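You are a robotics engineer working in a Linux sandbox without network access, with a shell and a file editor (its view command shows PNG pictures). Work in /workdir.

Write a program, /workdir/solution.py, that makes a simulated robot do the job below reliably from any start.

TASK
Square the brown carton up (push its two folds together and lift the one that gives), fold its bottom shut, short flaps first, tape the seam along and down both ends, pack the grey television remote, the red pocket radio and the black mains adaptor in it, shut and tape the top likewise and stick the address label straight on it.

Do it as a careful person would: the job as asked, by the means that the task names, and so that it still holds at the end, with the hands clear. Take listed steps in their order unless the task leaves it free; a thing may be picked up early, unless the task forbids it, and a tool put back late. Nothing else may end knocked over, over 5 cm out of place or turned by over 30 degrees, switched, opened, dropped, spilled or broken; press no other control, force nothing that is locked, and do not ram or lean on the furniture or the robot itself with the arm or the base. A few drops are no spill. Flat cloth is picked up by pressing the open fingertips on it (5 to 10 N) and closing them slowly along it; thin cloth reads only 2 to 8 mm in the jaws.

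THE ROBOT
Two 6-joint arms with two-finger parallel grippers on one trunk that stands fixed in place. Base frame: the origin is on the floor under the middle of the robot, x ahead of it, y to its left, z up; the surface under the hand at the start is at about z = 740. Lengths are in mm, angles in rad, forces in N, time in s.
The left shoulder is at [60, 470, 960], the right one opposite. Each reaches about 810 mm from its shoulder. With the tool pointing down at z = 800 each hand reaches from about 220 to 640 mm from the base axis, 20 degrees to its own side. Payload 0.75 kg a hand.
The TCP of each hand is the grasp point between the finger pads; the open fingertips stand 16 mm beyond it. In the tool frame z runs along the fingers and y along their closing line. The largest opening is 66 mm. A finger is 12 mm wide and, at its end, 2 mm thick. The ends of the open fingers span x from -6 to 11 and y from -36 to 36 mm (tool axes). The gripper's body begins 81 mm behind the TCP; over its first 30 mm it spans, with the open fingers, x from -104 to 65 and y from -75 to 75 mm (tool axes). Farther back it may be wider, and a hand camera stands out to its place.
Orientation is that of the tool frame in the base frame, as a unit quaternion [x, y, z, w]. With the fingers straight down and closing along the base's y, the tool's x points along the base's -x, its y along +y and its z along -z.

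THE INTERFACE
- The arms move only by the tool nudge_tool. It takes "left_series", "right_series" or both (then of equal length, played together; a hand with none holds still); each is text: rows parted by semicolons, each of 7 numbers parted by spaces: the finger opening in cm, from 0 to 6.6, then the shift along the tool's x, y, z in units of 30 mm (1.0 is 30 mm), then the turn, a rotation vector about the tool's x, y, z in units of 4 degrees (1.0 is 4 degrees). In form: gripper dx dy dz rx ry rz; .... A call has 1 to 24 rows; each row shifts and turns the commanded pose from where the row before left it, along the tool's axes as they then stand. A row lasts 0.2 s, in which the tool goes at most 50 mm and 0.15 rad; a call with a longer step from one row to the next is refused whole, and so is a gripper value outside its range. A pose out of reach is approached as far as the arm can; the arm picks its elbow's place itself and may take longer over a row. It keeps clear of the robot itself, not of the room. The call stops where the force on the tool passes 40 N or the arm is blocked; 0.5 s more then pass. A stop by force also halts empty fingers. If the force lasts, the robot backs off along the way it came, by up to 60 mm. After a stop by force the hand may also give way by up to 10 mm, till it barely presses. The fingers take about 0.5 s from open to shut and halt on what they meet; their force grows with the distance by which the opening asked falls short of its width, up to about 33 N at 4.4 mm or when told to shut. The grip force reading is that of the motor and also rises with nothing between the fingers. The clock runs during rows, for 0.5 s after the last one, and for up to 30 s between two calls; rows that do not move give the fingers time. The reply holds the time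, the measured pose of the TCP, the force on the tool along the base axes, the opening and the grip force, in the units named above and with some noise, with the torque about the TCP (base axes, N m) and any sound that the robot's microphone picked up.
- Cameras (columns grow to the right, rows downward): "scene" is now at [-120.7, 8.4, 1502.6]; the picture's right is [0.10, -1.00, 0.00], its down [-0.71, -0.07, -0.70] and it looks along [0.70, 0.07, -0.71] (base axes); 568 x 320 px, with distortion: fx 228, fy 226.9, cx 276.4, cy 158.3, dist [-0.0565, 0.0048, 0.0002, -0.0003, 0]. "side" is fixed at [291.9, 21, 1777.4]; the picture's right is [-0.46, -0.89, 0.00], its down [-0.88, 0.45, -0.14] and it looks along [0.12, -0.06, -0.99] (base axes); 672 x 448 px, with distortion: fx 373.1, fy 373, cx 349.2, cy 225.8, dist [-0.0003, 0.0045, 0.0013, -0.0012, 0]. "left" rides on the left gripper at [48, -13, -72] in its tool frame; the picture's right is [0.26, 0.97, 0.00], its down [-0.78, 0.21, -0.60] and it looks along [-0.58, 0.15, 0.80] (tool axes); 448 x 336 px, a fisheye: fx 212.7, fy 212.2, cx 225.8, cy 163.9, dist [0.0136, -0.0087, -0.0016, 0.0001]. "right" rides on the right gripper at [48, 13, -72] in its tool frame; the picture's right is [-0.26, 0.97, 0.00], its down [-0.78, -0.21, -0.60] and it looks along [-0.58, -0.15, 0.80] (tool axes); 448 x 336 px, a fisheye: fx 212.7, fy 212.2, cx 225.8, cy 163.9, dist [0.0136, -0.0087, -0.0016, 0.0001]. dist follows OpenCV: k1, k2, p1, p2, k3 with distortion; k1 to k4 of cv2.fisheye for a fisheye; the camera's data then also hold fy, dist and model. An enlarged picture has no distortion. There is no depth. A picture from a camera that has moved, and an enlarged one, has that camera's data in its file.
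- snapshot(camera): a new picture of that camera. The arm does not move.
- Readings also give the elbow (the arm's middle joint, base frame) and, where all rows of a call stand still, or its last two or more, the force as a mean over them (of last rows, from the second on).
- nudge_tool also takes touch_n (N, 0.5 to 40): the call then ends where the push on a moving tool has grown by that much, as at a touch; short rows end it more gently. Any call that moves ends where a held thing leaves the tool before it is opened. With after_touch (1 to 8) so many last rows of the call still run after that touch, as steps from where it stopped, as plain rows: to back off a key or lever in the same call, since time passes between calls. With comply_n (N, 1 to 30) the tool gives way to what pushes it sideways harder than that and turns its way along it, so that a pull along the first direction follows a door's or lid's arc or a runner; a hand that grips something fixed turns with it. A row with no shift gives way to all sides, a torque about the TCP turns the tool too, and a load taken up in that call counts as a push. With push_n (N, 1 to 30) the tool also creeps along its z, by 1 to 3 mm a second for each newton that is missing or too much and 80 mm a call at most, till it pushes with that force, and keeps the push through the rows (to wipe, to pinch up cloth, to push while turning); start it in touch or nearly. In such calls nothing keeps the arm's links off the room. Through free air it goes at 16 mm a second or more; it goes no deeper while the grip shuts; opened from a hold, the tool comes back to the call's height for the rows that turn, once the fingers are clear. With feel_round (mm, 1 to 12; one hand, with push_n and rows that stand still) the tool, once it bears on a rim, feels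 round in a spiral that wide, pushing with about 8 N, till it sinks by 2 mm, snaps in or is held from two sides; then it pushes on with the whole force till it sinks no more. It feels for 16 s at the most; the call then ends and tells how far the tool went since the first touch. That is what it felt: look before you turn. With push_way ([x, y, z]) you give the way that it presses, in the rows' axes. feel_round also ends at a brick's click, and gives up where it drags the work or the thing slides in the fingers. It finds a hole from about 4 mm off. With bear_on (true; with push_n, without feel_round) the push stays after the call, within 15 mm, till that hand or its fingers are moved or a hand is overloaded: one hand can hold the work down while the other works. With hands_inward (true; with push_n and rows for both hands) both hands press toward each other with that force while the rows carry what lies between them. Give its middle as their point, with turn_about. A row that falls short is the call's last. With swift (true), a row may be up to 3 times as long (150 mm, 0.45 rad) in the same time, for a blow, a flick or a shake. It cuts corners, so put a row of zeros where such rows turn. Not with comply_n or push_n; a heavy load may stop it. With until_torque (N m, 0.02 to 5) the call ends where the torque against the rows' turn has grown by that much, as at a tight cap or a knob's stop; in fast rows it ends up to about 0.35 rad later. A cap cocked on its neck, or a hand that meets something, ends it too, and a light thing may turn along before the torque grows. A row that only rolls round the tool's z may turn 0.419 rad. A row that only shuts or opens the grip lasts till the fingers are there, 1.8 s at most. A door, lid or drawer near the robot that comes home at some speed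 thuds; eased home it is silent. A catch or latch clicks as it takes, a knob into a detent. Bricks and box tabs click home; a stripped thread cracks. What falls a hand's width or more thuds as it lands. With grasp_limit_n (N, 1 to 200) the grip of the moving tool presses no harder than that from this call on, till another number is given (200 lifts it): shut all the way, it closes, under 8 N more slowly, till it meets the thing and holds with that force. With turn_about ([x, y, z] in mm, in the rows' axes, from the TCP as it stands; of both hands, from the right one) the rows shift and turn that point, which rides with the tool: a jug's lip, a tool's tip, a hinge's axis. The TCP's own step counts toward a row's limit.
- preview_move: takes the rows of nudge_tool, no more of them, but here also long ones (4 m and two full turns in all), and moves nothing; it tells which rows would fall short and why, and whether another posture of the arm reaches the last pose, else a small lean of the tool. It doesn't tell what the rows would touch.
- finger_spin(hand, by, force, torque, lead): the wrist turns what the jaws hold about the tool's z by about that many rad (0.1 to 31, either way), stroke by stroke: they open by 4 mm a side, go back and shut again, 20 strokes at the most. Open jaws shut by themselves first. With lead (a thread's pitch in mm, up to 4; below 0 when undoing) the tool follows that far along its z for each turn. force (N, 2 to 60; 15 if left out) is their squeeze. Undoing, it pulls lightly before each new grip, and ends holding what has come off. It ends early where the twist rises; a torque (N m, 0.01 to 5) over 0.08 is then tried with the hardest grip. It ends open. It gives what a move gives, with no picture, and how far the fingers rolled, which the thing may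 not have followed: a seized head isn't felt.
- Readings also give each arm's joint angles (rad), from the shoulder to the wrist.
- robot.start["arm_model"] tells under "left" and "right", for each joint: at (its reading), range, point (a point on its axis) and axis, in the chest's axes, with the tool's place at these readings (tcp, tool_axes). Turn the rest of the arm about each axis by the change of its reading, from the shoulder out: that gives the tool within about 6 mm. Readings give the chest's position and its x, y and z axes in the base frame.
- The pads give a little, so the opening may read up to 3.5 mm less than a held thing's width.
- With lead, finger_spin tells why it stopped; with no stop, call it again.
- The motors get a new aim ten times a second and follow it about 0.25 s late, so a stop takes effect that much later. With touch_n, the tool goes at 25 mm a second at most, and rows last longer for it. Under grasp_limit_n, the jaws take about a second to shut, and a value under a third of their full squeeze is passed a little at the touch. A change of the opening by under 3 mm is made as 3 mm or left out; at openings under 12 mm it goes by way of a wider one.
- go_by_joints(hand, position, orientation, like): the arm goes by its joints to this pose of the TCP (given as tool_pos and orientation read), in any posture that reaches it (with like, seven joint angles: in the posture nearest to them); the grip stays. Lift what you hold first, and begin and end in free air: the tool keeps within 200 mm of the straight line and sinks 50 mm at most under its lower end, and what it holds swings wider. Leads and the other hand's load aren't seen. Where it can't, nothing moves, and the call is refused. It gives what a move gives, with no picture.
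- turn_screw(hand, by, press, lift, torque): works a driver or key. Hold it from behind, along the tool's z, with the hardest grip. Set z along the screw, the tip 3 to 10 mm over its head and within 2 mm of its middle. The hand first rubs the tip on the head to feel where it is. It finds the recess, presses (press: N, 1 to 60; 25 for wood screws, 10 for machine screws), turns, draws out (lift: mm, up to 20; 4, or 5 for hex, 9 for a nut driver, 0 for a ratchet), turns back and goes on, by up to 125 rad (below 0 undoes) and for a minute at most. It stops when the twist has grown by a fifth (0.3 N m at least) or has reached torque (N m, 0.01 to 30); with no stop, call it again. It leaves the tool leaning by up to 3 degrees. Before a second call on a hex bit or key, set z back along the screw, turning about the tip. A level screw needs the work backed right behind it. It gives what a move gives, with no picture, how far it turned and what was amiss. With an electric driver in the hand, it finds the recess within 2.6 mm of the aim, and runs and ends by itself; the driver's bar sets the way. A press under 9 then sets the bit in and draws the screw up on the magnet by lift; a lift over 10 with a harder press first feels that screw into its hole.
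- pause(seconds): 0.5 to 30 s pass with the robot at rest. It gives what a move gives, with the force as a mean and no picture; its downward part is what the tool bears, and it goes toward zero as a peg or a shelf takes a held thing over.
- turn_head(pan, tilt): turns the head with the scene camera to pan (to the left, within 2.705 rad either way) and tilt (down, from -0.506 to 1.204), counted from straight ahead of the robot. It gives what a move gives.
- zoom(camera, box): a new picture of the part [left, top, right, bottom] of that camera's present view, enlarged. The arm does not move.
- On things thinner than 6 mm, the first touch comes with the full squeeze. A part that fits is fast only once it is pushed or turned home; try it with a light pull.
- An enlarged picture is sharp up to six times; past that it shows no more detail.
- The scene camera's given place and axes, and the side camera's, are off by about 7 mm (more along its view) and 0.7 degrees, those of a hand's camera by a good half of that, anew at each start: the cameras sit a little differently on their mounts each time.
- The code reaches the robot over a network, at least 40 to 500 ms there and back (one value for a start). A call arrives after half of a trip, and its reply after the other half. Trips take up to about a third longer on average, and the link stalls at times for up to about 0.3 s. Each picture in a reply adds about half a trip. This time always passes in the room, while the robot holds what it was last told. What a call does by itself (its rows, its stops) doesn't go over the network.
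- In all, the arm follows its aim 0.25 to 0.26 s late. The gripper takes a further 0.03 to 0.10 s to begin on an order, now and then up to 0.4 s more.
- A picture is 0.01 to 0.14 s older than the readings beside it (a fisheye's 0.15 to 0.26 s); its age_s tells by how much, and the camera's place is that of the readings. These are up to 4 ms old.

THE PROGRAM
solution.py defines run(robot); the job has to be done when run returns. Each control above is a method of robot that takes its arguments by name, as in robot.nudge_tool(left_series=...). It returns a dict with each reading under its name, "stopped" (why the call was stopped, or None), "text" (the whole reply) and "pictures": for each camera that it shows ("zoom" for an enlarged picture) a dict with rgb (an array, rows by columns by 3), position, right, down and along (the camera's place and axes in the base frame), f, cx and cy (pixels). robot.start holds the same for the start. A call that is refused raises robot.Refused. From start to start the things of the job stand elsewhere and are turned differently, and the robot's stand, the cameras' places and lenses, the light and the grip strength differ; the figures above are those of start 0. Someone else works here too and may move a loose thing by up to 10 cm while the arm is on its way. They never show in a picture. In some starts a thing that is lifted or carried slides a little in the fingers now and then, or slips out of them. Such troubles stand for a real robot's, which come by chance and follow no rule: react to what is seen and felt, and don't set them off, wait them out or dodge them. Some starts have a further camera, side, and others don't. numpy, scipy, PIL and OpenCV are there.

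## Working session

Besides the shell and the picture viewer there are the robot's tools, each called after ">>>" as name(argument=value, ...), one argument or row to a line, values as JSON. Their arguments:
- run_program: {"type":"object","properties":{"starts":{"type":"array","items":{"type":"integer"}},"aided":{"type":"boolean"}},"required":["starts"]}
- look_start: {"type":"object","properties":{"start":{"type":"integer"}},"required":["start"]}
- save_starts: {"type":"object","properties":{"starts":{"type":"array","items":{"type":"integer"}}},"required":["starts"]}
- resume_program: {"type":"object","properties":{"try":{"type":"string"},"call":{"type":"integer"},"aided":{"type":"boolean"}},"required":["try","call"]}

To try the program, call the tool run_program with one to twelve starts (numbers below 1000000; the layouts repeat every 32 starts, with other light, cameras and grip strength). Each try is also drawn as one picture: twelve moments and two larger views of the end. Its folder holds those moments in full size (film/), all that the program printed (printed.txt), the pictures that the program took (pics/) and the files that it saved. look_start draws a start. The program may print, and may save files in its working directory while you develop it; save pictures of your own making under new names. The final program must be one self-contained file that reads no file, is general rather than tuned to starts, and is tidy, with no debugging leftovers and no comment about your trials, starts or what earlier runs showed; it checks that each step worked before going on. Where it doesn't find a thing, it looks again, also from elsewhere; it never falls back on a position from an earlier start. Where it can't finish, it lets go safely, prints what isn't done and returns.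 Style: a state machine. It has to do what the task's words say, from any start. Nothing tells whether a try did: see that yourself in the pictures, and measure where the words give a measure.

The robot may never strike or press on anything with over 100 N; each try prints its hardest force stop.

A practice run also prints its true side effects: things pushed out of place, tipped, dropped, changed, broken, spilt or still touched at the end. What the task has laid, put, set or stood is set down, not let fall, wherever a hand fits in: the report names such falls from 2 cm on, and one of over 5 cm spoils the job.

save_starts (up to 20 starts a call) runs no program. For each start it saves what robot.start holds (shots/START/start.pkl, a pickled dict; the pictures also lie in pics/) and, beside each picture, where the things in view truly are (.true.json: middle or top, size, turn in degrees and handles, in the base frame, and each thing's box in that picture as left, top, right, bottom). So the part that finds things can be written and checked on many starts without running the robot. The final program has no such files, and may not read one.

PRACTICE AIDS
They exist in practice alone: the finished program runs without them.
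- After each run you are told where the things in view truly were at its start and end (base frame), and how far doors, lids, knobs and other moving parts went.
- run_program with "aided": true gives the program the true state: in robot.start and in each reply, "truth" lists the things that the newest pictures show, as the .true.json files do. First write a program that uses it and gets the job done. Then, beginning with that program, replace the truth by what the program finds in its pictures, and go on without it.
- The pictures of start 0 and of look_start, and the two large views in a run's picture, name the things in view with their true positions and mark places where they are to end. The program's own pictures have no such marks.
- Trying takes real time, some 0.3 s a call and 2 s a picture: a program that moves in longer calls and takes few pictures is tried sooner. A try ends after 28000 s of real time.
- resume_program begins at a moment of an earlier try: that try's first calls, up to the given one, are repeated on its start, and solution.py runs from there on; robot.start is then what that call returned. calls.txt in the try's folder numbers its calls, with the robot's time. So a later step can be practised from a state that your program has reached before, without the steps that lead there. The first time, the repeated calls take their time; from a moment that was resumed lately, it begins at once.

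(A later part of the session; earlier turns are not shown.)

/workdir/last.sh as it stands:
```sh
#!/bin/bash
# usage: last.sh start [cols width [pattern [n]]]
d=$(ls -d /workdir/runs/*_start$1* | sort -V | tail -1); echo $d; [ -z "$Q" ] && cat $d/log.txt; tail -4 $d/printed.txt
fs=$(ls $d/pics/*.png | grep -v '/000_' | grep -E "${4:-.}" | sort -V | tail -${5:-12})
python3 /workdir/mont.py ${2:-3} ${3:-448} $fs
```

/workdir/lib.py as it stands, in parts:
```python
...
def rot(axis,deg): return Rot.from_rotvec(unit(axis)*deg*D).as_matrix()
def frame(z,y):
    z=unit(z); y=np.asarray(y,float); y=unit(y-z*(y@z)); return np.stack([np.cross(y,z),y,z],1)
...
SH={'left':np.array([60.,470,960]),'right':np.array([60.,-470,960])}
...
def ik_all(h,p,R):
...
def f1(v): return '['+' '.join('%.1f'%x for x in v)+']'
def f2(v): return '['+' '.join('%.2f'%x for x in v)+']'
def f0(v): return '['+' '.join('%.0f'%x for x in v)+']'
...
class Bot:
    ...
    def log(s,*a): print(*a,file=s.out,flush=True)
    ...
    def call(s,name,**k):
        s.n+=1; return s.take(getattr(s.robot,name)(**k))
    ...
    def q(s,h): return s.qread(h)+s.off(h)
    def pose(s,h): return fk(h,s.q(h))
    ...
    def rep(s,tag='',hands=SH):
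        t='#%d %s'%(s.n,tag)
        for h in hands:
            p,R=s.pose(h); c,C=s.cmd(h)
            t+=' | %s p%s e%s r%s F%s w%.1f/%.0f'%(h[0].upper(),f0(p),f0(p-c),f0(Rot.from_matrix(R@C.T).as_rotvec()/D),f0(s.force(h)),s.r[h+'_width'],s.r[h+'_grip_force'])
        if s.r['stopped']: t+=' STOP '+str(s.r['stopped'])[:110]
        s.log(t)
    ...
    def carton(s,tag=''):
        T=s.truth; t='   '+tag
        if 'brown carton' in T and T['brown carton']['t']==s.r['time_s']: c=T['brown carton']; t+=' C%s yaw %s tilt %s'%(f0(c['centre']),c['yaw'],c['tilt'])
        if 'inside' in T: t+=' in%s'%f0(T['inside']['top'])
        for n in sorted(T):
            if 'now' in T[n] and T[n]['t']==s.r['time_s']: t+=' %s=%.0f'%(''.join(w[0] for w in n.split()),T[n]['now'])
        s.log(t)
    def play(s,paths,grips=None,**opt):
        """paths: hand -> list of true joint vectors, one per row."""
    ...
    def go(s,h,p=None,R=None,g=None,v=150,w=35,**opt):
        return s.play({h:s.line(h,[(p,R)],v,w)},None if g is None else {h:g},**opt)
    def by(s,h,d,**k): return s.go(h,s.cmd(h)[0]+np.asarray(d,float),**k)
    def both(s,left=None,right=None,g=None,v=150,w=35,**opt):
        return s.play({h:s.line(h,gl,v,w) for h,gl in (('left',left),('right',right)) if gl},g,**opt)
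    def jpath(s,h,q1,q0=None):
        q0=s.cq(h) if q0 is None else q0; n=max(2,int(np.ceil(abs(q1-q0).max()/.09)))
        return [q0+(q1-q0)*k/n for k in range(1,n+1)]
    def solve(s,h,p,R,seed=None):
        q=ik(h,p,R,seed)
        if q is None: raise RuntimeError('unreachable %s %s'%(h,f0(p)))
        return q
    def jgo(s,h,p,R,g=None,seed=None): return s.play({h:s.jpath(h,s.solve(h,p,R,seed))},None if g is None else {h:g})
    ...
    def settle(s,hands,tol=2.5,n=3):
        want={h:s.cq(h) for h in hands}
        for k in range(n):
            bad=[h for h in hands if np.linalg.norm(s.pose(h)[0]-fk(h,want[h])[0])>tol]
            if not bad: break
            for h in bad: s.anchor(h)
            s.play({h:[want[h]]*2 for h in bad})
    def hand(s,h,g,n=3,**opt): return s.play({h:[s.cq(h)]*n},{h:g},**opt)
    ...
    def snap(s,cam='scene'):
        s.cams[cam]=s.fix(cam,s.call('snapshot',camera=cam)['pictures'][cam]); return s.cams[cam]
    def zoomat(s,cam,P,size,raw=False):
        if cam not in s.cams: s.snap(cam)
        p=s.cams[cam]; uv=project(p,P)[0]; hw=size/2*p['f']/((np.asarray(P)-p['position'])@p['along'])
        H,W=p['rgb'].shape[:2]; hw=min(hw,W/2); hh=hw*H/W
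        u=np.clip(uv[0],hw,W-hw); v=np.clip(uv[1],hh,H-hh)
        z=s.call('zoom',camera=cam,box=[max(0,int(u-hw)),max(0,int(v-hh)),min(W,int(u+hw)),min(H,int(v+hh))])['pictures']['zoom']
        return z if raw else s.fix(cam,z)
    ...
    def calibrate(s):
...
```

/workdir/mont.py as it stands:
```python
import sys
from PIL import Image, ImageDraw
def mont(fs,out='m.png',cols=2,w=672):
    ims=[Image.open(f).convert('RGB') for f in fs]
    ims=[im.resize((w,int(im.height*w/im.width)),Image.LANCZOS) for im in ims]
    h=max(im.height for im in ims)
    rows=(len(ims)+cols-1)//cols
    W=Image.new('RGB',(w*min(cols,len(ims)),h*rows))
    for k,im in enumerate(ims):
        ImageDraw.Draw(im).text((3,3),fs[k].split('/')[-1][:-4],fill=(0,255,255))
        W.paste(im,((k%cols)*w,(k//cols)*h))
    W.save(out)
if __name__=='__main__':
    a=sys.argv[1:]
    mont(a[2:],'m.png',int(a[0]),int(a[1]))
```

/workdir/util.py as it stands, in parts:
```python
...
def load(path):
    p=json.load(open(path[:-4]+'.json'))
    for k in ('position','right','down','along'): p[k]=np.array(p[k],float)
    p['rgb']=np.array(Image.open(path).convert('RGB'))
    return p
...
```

```bash
cd /workdir; python3 -c "
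import json
for t in json.load(open('shots/0/pics/000_scene.true.json'))['things']: print(t)
print({k:v for k,v in json.load(open('shots/0/pics/000_scene.true.json')).items() if k!='things'})
" 2>&1 | cut -c1-520 | head -40; cat runs/009_start29/printed.txt | tail -40 | cut -c1-400
```

```text
{'name': 'brown carton', 'centre': [375.0, -80.0, 742.0], 'size': [220.0, 91.0, 4.0], 'yaw': -90.0, 'tilt': 0, 'foot_top_z': [740.0, 743.0]}
{'name': 'grey television remote', 'centre': [340.0, 175.0, 750.0], 'size': [44.0, 150.0, 20.0], 'yaw': -90.0, 'tilt': 0, 'foot_top_z': [740.0, 760.0], 'box': [235, 191, 254, 227]}
{'name': 'brown carton inside', 'top': [335.0, -80.0, 818.0], 'size': [208.0, 138.0], 'yaw': -90.0}
{'name': 'red pocket radio', 'centre': [320.0, 92.0, 754.0], 'size': [56.0, 105.0, 28.0], 'yaw': -90.0, 'tilt': 0, 'foot_top_z': [740.0, 768.0], 'box': [257, 199, 275, 228]}
{'name': 'black mains adaptor', 'centre': [495.0, 130.0, 755.0], 'size': [46.0, 76.0, 30.0], 'yaw': -90.0, 'tilt': 0, 'foot_top_z': [740.0, 770.0], 'box': [256, 168, 269, 186]}
{'name': 'address label', 'centre': [579.0, -50.0, 815.0], 'size': [76.0, 114.0, 0.0], 'yaw': -90.0, 'tilt': 0, 'foot_top_z': [814.0, 816.0], 'box': [297, 146, 316, 166]}
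{'name': 'brown carton back wall', 'centre': [375.0, -230.0, 751.0], 'moves': 'turns', 'axis': [-1.0, 0.0, 0.0], 'pivot': [375.0, -340.0, 749.0], 'now': 178.0, 'shut_open': [90.0, 0.0], 'box': [321, 195, 383, 221]}
{'name': 'brown carton back top flap', 'centre': [459.0, -230.0, 751.0], 'handles': [[489.0, -230.0, 751.0]], 'moves': 'turns', 'axis': [0.0, 1.0, 0.0], 'pivot': [421.0, -230.0, 751.0], 'now': 0.0, 'shut_open': [90.0, 0.0], 'box': [322, 180, 377, 200]}
{'name': 'brown carton back bottom flap', 'centre': [291.0, -230.0, 751.0], 'handles': [[262.0, -265.0, 751.0]], 'moves': 'turns', 'axis': [0.0, -1.0, 0.0], 'pivot': [329.0, -230.0, 751.0], 'now': 0.0, 'shut_open': [90.0, 0.0], 'box': [324, 215, 387, 240]}
{'name': 'brown carton left wall', 'centre': [375.0, -45.0, 748.0], 'moves': 'turns', 'axis': [-1.0, 0.0, 0.0], 'pivot': [375.0, -120.0, 749.0], 'now': 2.0, 'shut_open': [90.0, 0.0], 'box': [282, 195, 323, 216]}
{'name': 'brown carton front top flap', 'centre': [459.0, -80.0, 742.0], 'handles': [[489.0, -80.0, 742.0]], 'moves': 'turns', 'axis': [0.0, -1.0, 0.0], 'pivot': [421.0, -80.0, 742.0], 'now': 0.0, 'shut_open': [90.0, 0.0]}
{'name': 'brown carton front bottom flap', 'centre': [291.0, -80.0, 742.0], 'handles': [[261.0, -44.0, 742.0]], 'moves': 'turns', 'axis': [0.0, 1.0, 0.0], 'pivot': [329.0, -80.0, 742.0], 'now': 0.0, 'shut_open': [90.0, 0.0], 'box': [282, 217, 343, 238]}
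{'name': 'brown carton left top flap', 'centre': [455.0, -45.0, 748.0], 'handles': [[485.0, -45.0, 748.0]], 'moves': 'turns', 'axis': [0.0, 1.0, -0.03], 'pivot': [417.0, -45.0, 748.0], 'now': 0.0, 'shut_open': [90.0, 0.0], 'box': [285, 180, 321, 196]}
{'name': 'brown carton left bottom flap', 'centre': [295.0, -45.0, 748.0], 'handles': [[265.0, -69.0, 749.0]], 'moves': 'turns', 'axis': [0.0, -1.0, 0.03], 'pivot': [333.0, -45.0, 748.0], 'now': 0.0, 'shut_open': [90.0, 0.0], 'box': [282, 213, 323, 234]}
{'name': 'label feeder', 'centre': [605.0, -50.0, 777.0], 'size': [120.0, 118.0, 75.0], 'yaw': -90.0, 'tilt': 0, 'foot_top_z': [740.0, 815.0], 'box': [291, 142, 320, 172]}
{'name': 'red tape gun', 'centre': [405.0, -460.0, 769.0], 'size': [307.0, 125.0, 58.0], 'yaw': 10.0, 'tilt': 0, 'foot_top_z': [740.0, 798.0], 'handles': [[316.0, -493.0, 769.0]], 'box': [387, 167, 442, 242]}
{'time_s': 0.0}
```

View /workdir/runs/009_start29/pics/046_zoom.png

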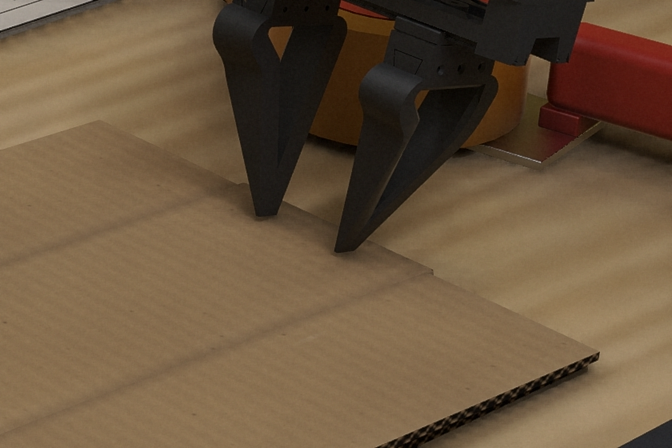

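View /workdir/runs/009_start29/pics/036_zoom.png

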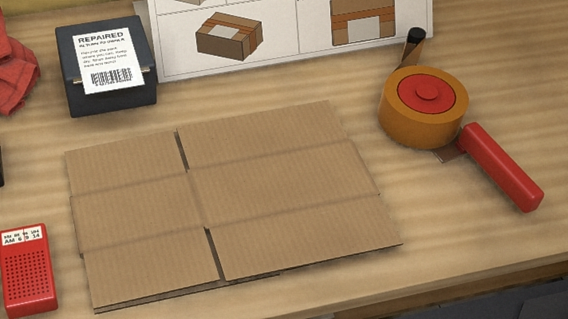

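```bash
cd /workdir; ./last.sh 22 3 520 'zoom|side' 6 | cut -c1-300
```

```text
/workdir/runs/009_start22
cal 1913 1583 [217 190 121 250 224 128 153 209 172 354 242 273 248 130 148  53  54]
[1.0 -0.2 0.4 -3.3 -0.7 1.9 4.1 -0.0 -1.0 0.1 0.1 -0.1] +- [0.1 0.1 0.1 0.0 0.1 0.5 1.0 0.9 1.4 0.1 0.1 0.5]
[-0.5 0.1 -0.2 1.4 -0.4 -0.9 3.4 -2.3 -1.8 0.3 -0.3 0.0] +- [0.2 0.1 0.1 0.0 0.1 0.5 1.0 1.0 1.3 0.1 0.1 0.5]
[0.4 -1.1 -1.9 -0.7 0.2 0.3] +- [4.2 5.4 5.2 0.3 0.3 0.2]
#37 at | R p[395 -551 758] e[-1 1 -2] r[0 0 0] F[0 -0 7] w66.0/0
#39 grip | R p[395 -551 758] e[-1 0 -2] r[-0 0 0] F[-1 1 5] w20.0/26
{'name': 'red tape gun', 'centre': [443.0, -523.0, 769.0], 'size': [307.0, 125.0, 58.0], 'yaw': 12.0, 'tilt': 0, 'foot_top_z': [740.0, 798.0], 'handles': [[355.0, -560.0, 769.0]], 't': 67.8}
#40 lift | R p[387 -550 841] e[-9 2 -19] r[1 3 0] F[-0 -0 -14] w19.8/26
{'name': 'red tape gun', 'centre': [435.0, -520.0, 828.0], 'size': [307.0, 125.0, 58.0], 'yaw': 13.0, 'tilt': 26, 'foot_top_z': [731.0, 924.0], 'handles': [[358.0, -555.0, 869.0]], 't': 70.0}
[-0.01 -0.19 2.62 -0.93 -1.09 -2.58] [-0.24 0.21 2.08 -0.00 0.89 -0.45]
#44 up | R p[402 -332 1024] e[2 -2 -16] r[-0 3 -0] F[15 0 -10] w19.8/27
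{'name': 'red tape gun', 'centre': [423.0, -332.0, 967.0], 'size': [307.0, 125.0, 58.0], 'yaw': 49.0, 'tilt': 119, 'foot_top_z': [819.0, 1116.0], 'handles': [[379.0, -356.0, 1048.0]], 't': 82.3}
```

View /workdir/m.png

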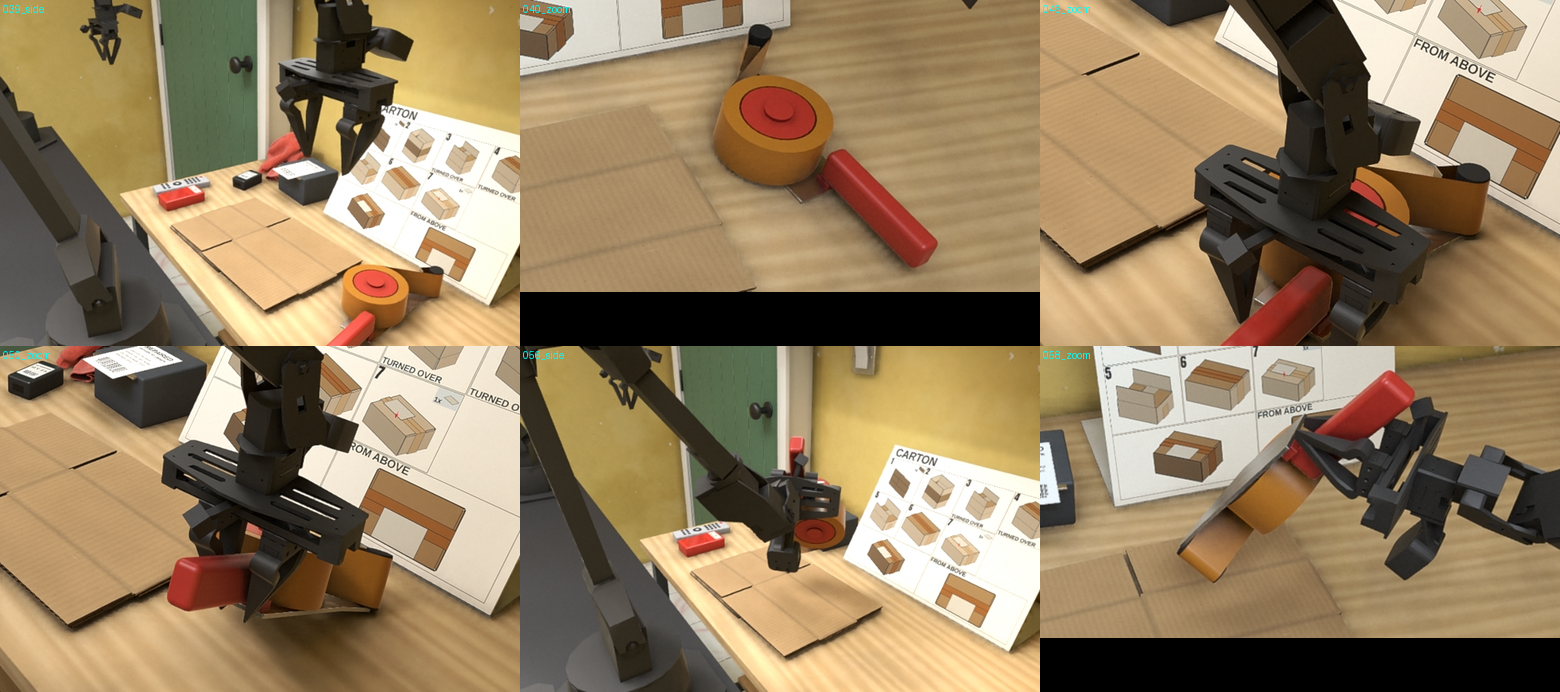

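```bash
cd /workdir; cat > lay.py <<'E'
import json,glob,numpy as np
def lay(n):
    T={}
    for f in glob.glob('/workdir/shots/%d/pics/*.true.json'%n):
        for t in json.load(open(f))['things']: T[t['name'].replace('brown carton ','')]=t
    return T
if __name__=='__main__':
  for n in range(32):
    T=lay(n); s='%2d'%n
    for k in ('inside','grey television remote','red pocket radio','black mains adaptor','label feeder','red tape gun'):
        t=T.get(k)
        if t is None: s+=' |      -        '; continue
        c=t.get('centre',t.get('top')); y=t['yaw']
        if k!='red tape gun': y=(y+180)%180-90
        s+=' |%4d %4d %4d '%(c[0],c[1],y)
    print(s)
E
python3 lay.py
cat > k1.py <<'E'
from lib import *
def gunR(t,lam,beta):
    c,s=np.cos(lam*D),np.sin(lam*D); u=-Z*c+t*s; v=-t*c-Z*s; G=np.stack([u,v,np.cross(u,v)],1)
    cb,sb=np.cos(beta*D),np.sin(beta*D); M=np.array([[-cb,0,-sb],[0,1,0],[sb,0,-cb]])
    return G,G@M.T
for beta in (0,29):
  for gam in (180,150,130):
    t=rot(Z,gam)@X; B=np.array([400,-170,0.])
    print('beta',beta,'gam',gam)
    for s,z,lam in ((-122,790,30),(-110,920,30),(0,850,0),(122,790,-50),(122,870,-50)):
        G,R=gunR(t,lam,beta); p=B+s*t+z*Z+G@[-190,34,-10]
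        print('  ',s,z,lam,f0(p),[f2(q) for q in ik_all('right',p,R)])
E
python3 k1.py
```

```text
 0 | 335  -80    0  | 340  175    0  | 320   92    0  | 495  130    0  | 605  -50    0  | 405 -460   10 
 1 | 437 -201   -2  | 407  142    3  | 424   43   14  | 537   67    2  |      -         |      -        
 2 | 383 -135  -13  | 343  180    9  | 372   88  -11  | 520  129   33  | 630  -31    4  |      -        
 3 | 435  -96  -13  | 417  143    5  | 316   44   35  | 553  102   -9  | 675  -85   -7  |      -        
 4 | 445 -155    7  | 452  122   -1  | 473   46  -12  | 596   50   18  |      -         | 494 -485    8 
 5 | 412 -184  -12  | 375   76    1  | 346   -6  -17  | 569   22  -32  |      -         | 448 -531    3 
 6 | 483 -220    1  | 426   89  -10  | 387  -11   28  | 614   48    1  | 705 -137   14  |      -        
 7 | 394  -94   11  | 381  180   -6  | 326   81    3  | 565  110   -6  | 639  -38  -10  |      -        
 8 | 418 -177   14  | 369  126   -2  | 408   39   -6  | 562  104  -24  |      -         |      -        
 9 | 344 -111    7  | 340  175    0  | 357   93  -14  | 541  152  -18  | 614  -36    8  | 404 -466   13 
10 | 439 -248   22  | 456   78    4  | 383  -16   -1  | 601   52    6  |      -         |      -        
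11 | 350  -91   -5  | 340  175    0  | 337   90    8  | 495  130    0  | 605  -50    0  | 405 -460   10 
12 | 426  -99    6  | 357  114   -2  | 337   37    4  | 541   74  -26  |      -         |      -        
13 | 343 -132    2  | 367  111    2  | 323   44   -1  | 545   80    0  | 655 -100    0  |      -        
14 | 393 -117    6  | 407  176    0  | 334   85   14  | 574  146   -3  |      -         | 454 -435    6 
15 | 400 -166    9  | 422  112    4  | 425   38    4  | 583   98   21  |      -         | 444 -504   17 
16 | 387 -139    3  | 366  145  -13  | 422   37  -24  | 557  111   32  |      -         | 456 -469   17 
17 | 416 -143   12  | 378  126   -1  | 431   42    8  | 572   71   -8  | 641  -91   -5  |      -        
18 | 373 -101  -14  | 340  177    1  | 368   96   -6  | 533  150  -31  | 608  -45    3  | 397 -486   18 
19 | 374  -75  -15  | 370  162    4  | 338   87    1  | 530  140   13  | 622  -41    9  |      -        
20 | 349 -115    6  | 340  175    0  | 382   88  -27  | 502  133   -1  | 614  -41    5  |      -        
21 | 387 -285    7  | 371    7   -4  | 337  -72    5  | 515  -49  -21  |      -         |      -        
22 | 382 -157    3  | 403  121   -5  | 371   48    1  | 567   48   15  |      -         |      -        
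23 | 385 -230    0  | 390   25    0  | 359  -78   10  | 545  -20    0  | 655 -200    0  |      -        
24 | 444 -142  -17  | 438  138    7  | 470   31   -6  | 625   65   16  | 682  -83    9  | 500 -515    6 
25 | 407 -170  -14  | 367  118    2  | 407   29    5  | 547  107  -13  | 648  -86    7  |      -        
26 | 419 -159    3  | 372  134   12  | 396   36    1  | 556   48   -9  |      -         | 449 -491   18 
27 | 385 -130    0  | 361  150   15  | 366   32   -7  | 527   80   -5  | 644  -95    0  |      -        
28 | 385 -130    0  | 390  125    0  | 370   42    0  | 545   80    0  |      -         |      -        
29 | 385 -130    0  | 390  125    0  | 370   42    0  | 545   80    0  | 655 -100    0  |      -        
30 | 385 -130    0  | 390  125    0  | 370   42    0  | 545   80    0  |      -         | 455 -510   10 
31 | 385 -130    0  | 390  125    0  | 370   42    0  | 545   80    0  | 655 -100    0  | 455 -510   10 
beta 0 gam 180
   -122 790 30 [646 -160 938] []
   -110 920 30 [634 -160 1068] ['[0.19 1.00 0.58 1.57 1.38 2.08]', '[0.19 1.00 0.58 -1.57 -1.38 -1.06]']
   0 850 0 [434 -160 1040] ['[0.29 0.33 1.91 1.75 1.35 0.89]', '[0.29 0.33 1.91 -1.39 -1.35 -2.25]']
   122 790 -50 [154 -160 938] ['[0.86 0.24 2.85 2.43 1.53 -0.84]', '[0.86 0.24 2.85 -0.71 -1.53 2.31]']
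   122 870 -50 [154 -160 1018] ['[0.86 -0.28 2.82 2.34 1.12 -0.45]', '[0.86 -0.28 2.82 -0.81 -1.12 2.69]']
beta 0 gam 150
   -122 790 30 [618 -285 938] ['[0.03 0.72 1.62 1.97 1.19 1.25]', '[0.03 0.72 1.62 -1.17 -1.19 -1.90]']
   -110 920 30 [608 -279 1068] ['[0.04 0.44 1.61 1.85 1.08 1.54]', '[0.04 0.44 1.61 -1.29 -1.08 -1.60]']
   0 850 0 [434 -178 1040] ['[0.41 0.09 2.27 2.33 0.97 0.53]', '[0.41 0.09 2.27 -0.81 -0.97 -2.61]']
   122 790 -50 [192 -38 938] ['[1.45 0.35 2.45 -2.72 1.26 -1.01]', '[1.45 0.35 2.45 0.42 -1.26 2.13]']
   122 870 -50 [192 -38 1018] ['[1.45 0.06 2.43 -2.65 0.97 -1.16]', '[1.45 0.06 2.43 0.49 -0.97 1.98]']
beta 0 gam 130
   -122 790 30 [566 -352 938] ['[-0.03 0.50 2.09 2.33 1.17 0.91]', '[-0.03 0.50 2.09 -0.81 -1.17 -2.23]']
   -110 920 30 [558 -343 1068] ['[-0.00 0.15 2.06 2.19 0.91 1.24]', '[-0.00 0.15 2.06 -0.96 -0.91 -1.91]']
   0 850 0 [430 -190 1040] ['[0.61 0.00 2.39 3.02 0.83 0.08]']
   122 790 -50 [250 25 938] ['[1.47 0.53 2.03 -2.28 1.17 -1.30]', '[1.47 0.53 2.03 0.86 -1.17 1.84]']
   122 870 -50 [250 25 1018] ['[1.47 0.32 2.02 -2.19 1.03 -1.50]', '[1.47 0.32 2.02 0.95 -1.03 1.64]']
beta 29 gam 180
   -122 790 30 [646 -160 938] []
   -110 920 30 [634 -160 1068] []
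   0 850 0 [434 -160 1040] ['[0.35 0.19 1.74 1.17 1.11 1.40]', '[0.35 0.19 1.74 -1.97 -1.11 -1.74]']
   122 790 -50 [154 -160 938] ['[1.42 -0.21 2.86 -2.80 0.79 -1.10]', '[1.42 -0.21 2.86 0.34 -0.79 2.04]']
   122 870 -50 [154 -160 1018] ['[1.42 -0.58 2.73 -2.35 0.34 -1.62]', '[1.42 -0.58 2.73 0.79 -0.34 1.53]']
beta 29 gam 150
   -122 790 30 [618 -285 938] ['[0.02 0.71 1.30 1.26 1.16 1.84]', '[0.02 0.71 1.30 -1.88 -1.16 -1.30]']
   -110 920 30 [608 -279 1068] ['[0.03 0.54 1.15 1.15 1.26 2.16]', '[0.03 0.54 1.15 -1.99 -1.26 -0.98]']
   0 850 0 [434 -178 1040] ['[0.45 -0.04 2.05 1.30 0.53 1.57]', '[0.45 -0.04 2.05 -1.84 -0.53 -1.57]']
   122 790 -50 [192 -38 938] ['[1.63 0.25 2.23 -1.84 0.97 -1.62]', '[1.63 0.25 2.23 1.30 -0.97 1.52]']
   122 870 -50 [192 -38 1018] ['[1.63 0.05 2.15 -1.64 0.92 -1.95]', '[1.63 0.05 2.15 1.50 -0.92 1.19]']
beta 29 gam 130
   -122 790 30 [566 -352 938] ['[-0.08 0.40 1.86 1.53 0.91 1.60]', '[-0.08 0.40 1.86 -1.62 -0.91 -1.54]']
   -110 920 30 [558 -343 1068] ['[-0.06 0.17 1.71 1.26 0.95 2.06]', '[-0.06 0.17 1.71 -1.89 -0.95 -1.08]']
   0 850 0 [430 -190 1040] ['[0.62 -0.14 2.15 0.81 0.09 2.29]', '[0.62 -0.14 2.15 -2.33 -0.09 -0.85]']
   122 790 -50 [250 25 938] ['[1.55 0.54 1.71 -1.50 1.13 -1.90]', '[1.55 0.54 1.71 1.64 -1.13 1.24]']
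   122 870 -50 [250 25 1018] ['[1.55 0.39 1.64 -1.41 1.16 -2.13]', '[1.55 0.39 1.64 1.73 -1.16 1.01]']
```

```bash
cd /workdir; cat > exp2.py <<'E'
from lib import *
def tipped(p,R): return p-16*R[:,2]
def square(b,over):
    c=b.truth['inside']; yaw=c['yaw']+90
    ex=rot(Z,yaw)@X; ey=rot(Z,yaw)@Y
    C=np.array(c['top'],float)+40*ex; C[2]=740
    LF=C+110*ey; RF=C-260*ey
    RL=frame(-Z*np.cos(18*D)-ey*np.sin(18*D),ex)
    RR=frame(-Z*np.cos(8*D)+ey*np.sin(8*D),ex)
    b.play({'left':b.jpath('left',b.solve('left',tipped(LF+14*ey+60*Z,RL),RL)),'right':b.jpath('right',b.solve('right',tipped(RF-15*ey+60*Z,RR),RR))},{'left':40,'right':40}); b.rep('above')
    b.both([(tipped(LF+14*ey-14*Z,RL),RL)],[(tipped(RF-15*ey-14*Z,RR),RR)],v=80); b.rep('down')
    for h in SH: p,R=b.pose(h); b.log('tip',f1(p+16*R[:,2]))
    b.both([(tipped(LF+4*ey-14*Z,RL),RL)],[(tipped(RF+16*ey-8*Z,RR),RR)],v=40); b.rep('in'); b.carton()
    b.zoomat('side',RF,250)
    H=C-110*ey
    for a in (8,15,30,45,60,75,90)+over:
        r=134 if a<50 else 125
        b.go('right',tipped(H-r*np.cos(a*D)*ey+r*np.sin(a*D)*Z,RR),v=60); b.rep('arc%d'%a); b.carton()
        if a==60: b.go('left',tipped(LF+4*ey-5*Z,RL))
        if a in (15,45,90,120): b.snap('side')
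    b.by('right',-50*ey,v=40); b.carton()
    b.by('right',-60*ey,v=40); b.carton()
    b.by('right',-60*ey+20*Z,v=40); b.carton()
    b.call('pause',seconds=5); b.snap('side'); b.carton()
def gunframe(b):
    t=b.truth['red tape gun']; G=rot(Z,t['yaw']); return np.array(t['centre'],float),G
def inhand(beta,flip=False):
    cb,sb=np.cos(beta*D),np.sin(beta*D); M=np.array([[-cb,0,-sb],[0,1,0],[sb,0,-cb]])
    return rot(Z,180)@M if flip else M
def gunG(t,lam):
    c,s=np.cos(lam*D),np.sin(lam*D); u=-Z*c+t*s; v=-t*c-Z*s; return np.stack([u,v,np.cross(u,v)],1)
GRIP=np.array([-188,34,-10.])
def gunlog(b):
    t=b.truth['red tape gun']; p,R=b.pose('right')
    b.log('   gun',t['t']==b.r['time_s'],'c',f0(R.T@(np.array(t['centre'])-p)),'h',f0(R.T@(np.array(t['handles'][0])-p)),'tilt',t['tilt'],[k for k in b.truth if 'tape' in k and k!='red tape gun'])
def gun(b,pivot):
    b.zoomat('scene',(450,-500,770),400)
    c,G=gunframe(b); N=c+G@[140,-51,1]
    M=inhand(0,True) if pivot else inhand(27)
    def tool(N,G): return N+G@GRIP,G@M.T
    P,R=tool(N,G)
    b.jgo('right',P+90*Z,R); b.by('right',-50*Z); b.settle(['right']); b.by('right',-40*Z,v=60); b.settle(['right']); b.rep('at',['right']); b.zoomat('side',P,350)
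    b.hand('right',0,4); b.rep('grip',['right']); gunlog(b)
    t=rot(Z,170)@X
    if pivot:
        yaw0=np.arctan2(G[1,0],G[0,0])/D; goals=[]
        for k in np.linspace(0,1,13)[1:]:
            Gk=rot(Z,yaw0+(-100-yaw0)*k)@rot(Y,90*k)
            Nk=N+(np.array([430,-480,0])-N*[1,1,0])*k
            Nk[2]=740+30*np.cos(90*k*D)+12*np.sin(90*k*D)+8*min(1,4*k)
            goals.append(tool(Nk,Gk))
        try: b.both(None,goals)
        except RuntimeError as e: b.log(e); return
        b.rep('pivot',['right']); gunlog(b); b.zoomat('side',Nk+100*Z,500)
        b.by('right',120*Z); gunlog(b)
        start=np.array([470,-230,0.])
        b.go('right',*tool(start+860*Z,gunG(t,10)))
    else:
        b.by('right',160*Z,v=80); b.rep('lift',['right']); gunlog(b)
        start=np.array([470,-230,0.])
        b.jgo('right',*tool(start+860*Z,gunG(t,10)))
    b.rep('up',['right']); b.log(f2(b.q('right'))); gunlog(b); b.zoomat('side',start+880*Z,400); b.zoomat('scene',start+880*Z,400); b.snap('right')
    def mv(s,z,lam,tag,look=True,**k):
        b.go('right',*tool(start+s*t+z*Z,gunG(t,lam)),**k); b.rep(tag,['right']); gunlog(b)
        p,R=b.pose('right'); n=p-R@M@GRIP; b.log('   nose',f0(n)); b.carton()
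        if look: b.zoomat('side',n,260)
    start=np.array([520,-420,0.]) if b.start in (4,8) else start
    mv(0,800,10,'over',False)
    mv(0,752 if start[1]>-300 else 742,10,'press',v=40)
    mv(70,752 if start[1]>-300 else 742,10,'drag',v=40)
    mv(100,800,10,'raise',v=40)
    mv(100,800,35,'lean35',v=40)
    mv(110,800,60,'lean60',v=40)
    mv(140,840,60,'pull',v=40)
    b.zoomat('scene',start+50*t+760*Z,400)
E
cat > solution.py <<'E'
import sys; sys.path.insert(0,'/workdir')
from exp2 import *
def run(robot):
    b=Bot(robot,500); b.calibrate(); b.snap('side')
    try:
        if b.start==29: square(b,(105,120,135))
        elif b.start==13: square(b,())
        else: gun(b,b.start in (4,26))
    except RuntimeError as e: b.log('ERR',e)
E
cat > k2.py <<'E'
from exp2 import *
M=inhand(0,True)
def tool(N,G): return N+G@GRIP,G@M.T
c=np.array([449,-491,769.]);G=rot(Z,18);N=c+G@[140,-51,1]
yaw0=18
for k in np.linspace(0,1,7):
    Gk=rot(Z,yaw0+(-100-yaw0)*k)@rot(Y,90*k)
    Nk=N+(np.array([430,-480,0])-N*[1,1,0])*k
    Nk[2]=740+30*np.cos(90*k*D)+12*np.sin(90*k*D)+8*min(1,4*k)
    p,R=tool(Nk,Gk); print(f0(p),[f2(q) for q in ik_all('right',p,R)])
t=rot(Z,170)@X
for s,z,l in ((0,860,10),(100,800,60)):
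    p,R=tool(np.array([470,-230,z])+s*t,gunG(t,l)); print(f0(p),[f2(q) for q in ik_all('right',p,R)])
E
python3 k2.py
```

```text
[409 -522 760] ['[-0.15 0.44 2.10 0.00 0.61 2.68]']
[387 -454 816] []
[398 -398 865] ['[0.08 0.44 1.72 0.22 1.46 -2.77]', '[0.08 0.44 1.72 -2.92 -1.46 0.38]']
[431 -371 904] ['[0.01 0.56 1.48 0.50 1.72 -2.50]', '[0.01 0.56 1.48 -2.65 -1.72 0.64]']
[465 -379 931] ['[-0.12 0.63 1.40 0.80 1.81 -2.31]', '[-0.12 0.63 1.40 -2.34 -1.81 0.83]']
[482 -420 946] ['[-0.30 0.64 1.53 1.08 1.79 -2.28]', '[-0.30 0.64 1.53 -2.06 -1.79 0.86]']
[465 -476 948] ['[-0.50 0.61 1.80 1.32 1.79 -2.44]', '[-0.50 0.61 1.80 -1.82 -1.79 0.71]']
[537 -232 1039] ['[0.09 0.47 1.66 1.72 1.35 -1.98]', '[0.09 0.47 1.66 -1.43 -1.35 1.17]']
[550 -234 865] ['[0.09 0.90 1.58 1.78 1.41 -1.44]', '[0.09 0.90 1.58 -1.36 -1.41 1.70]']
```

```bash
cd /workdir; sed -i 's/M=inhand(0,True) if pivot/M=inhand(0) if pivot/' exp2.py
```

```text
(no output)
```

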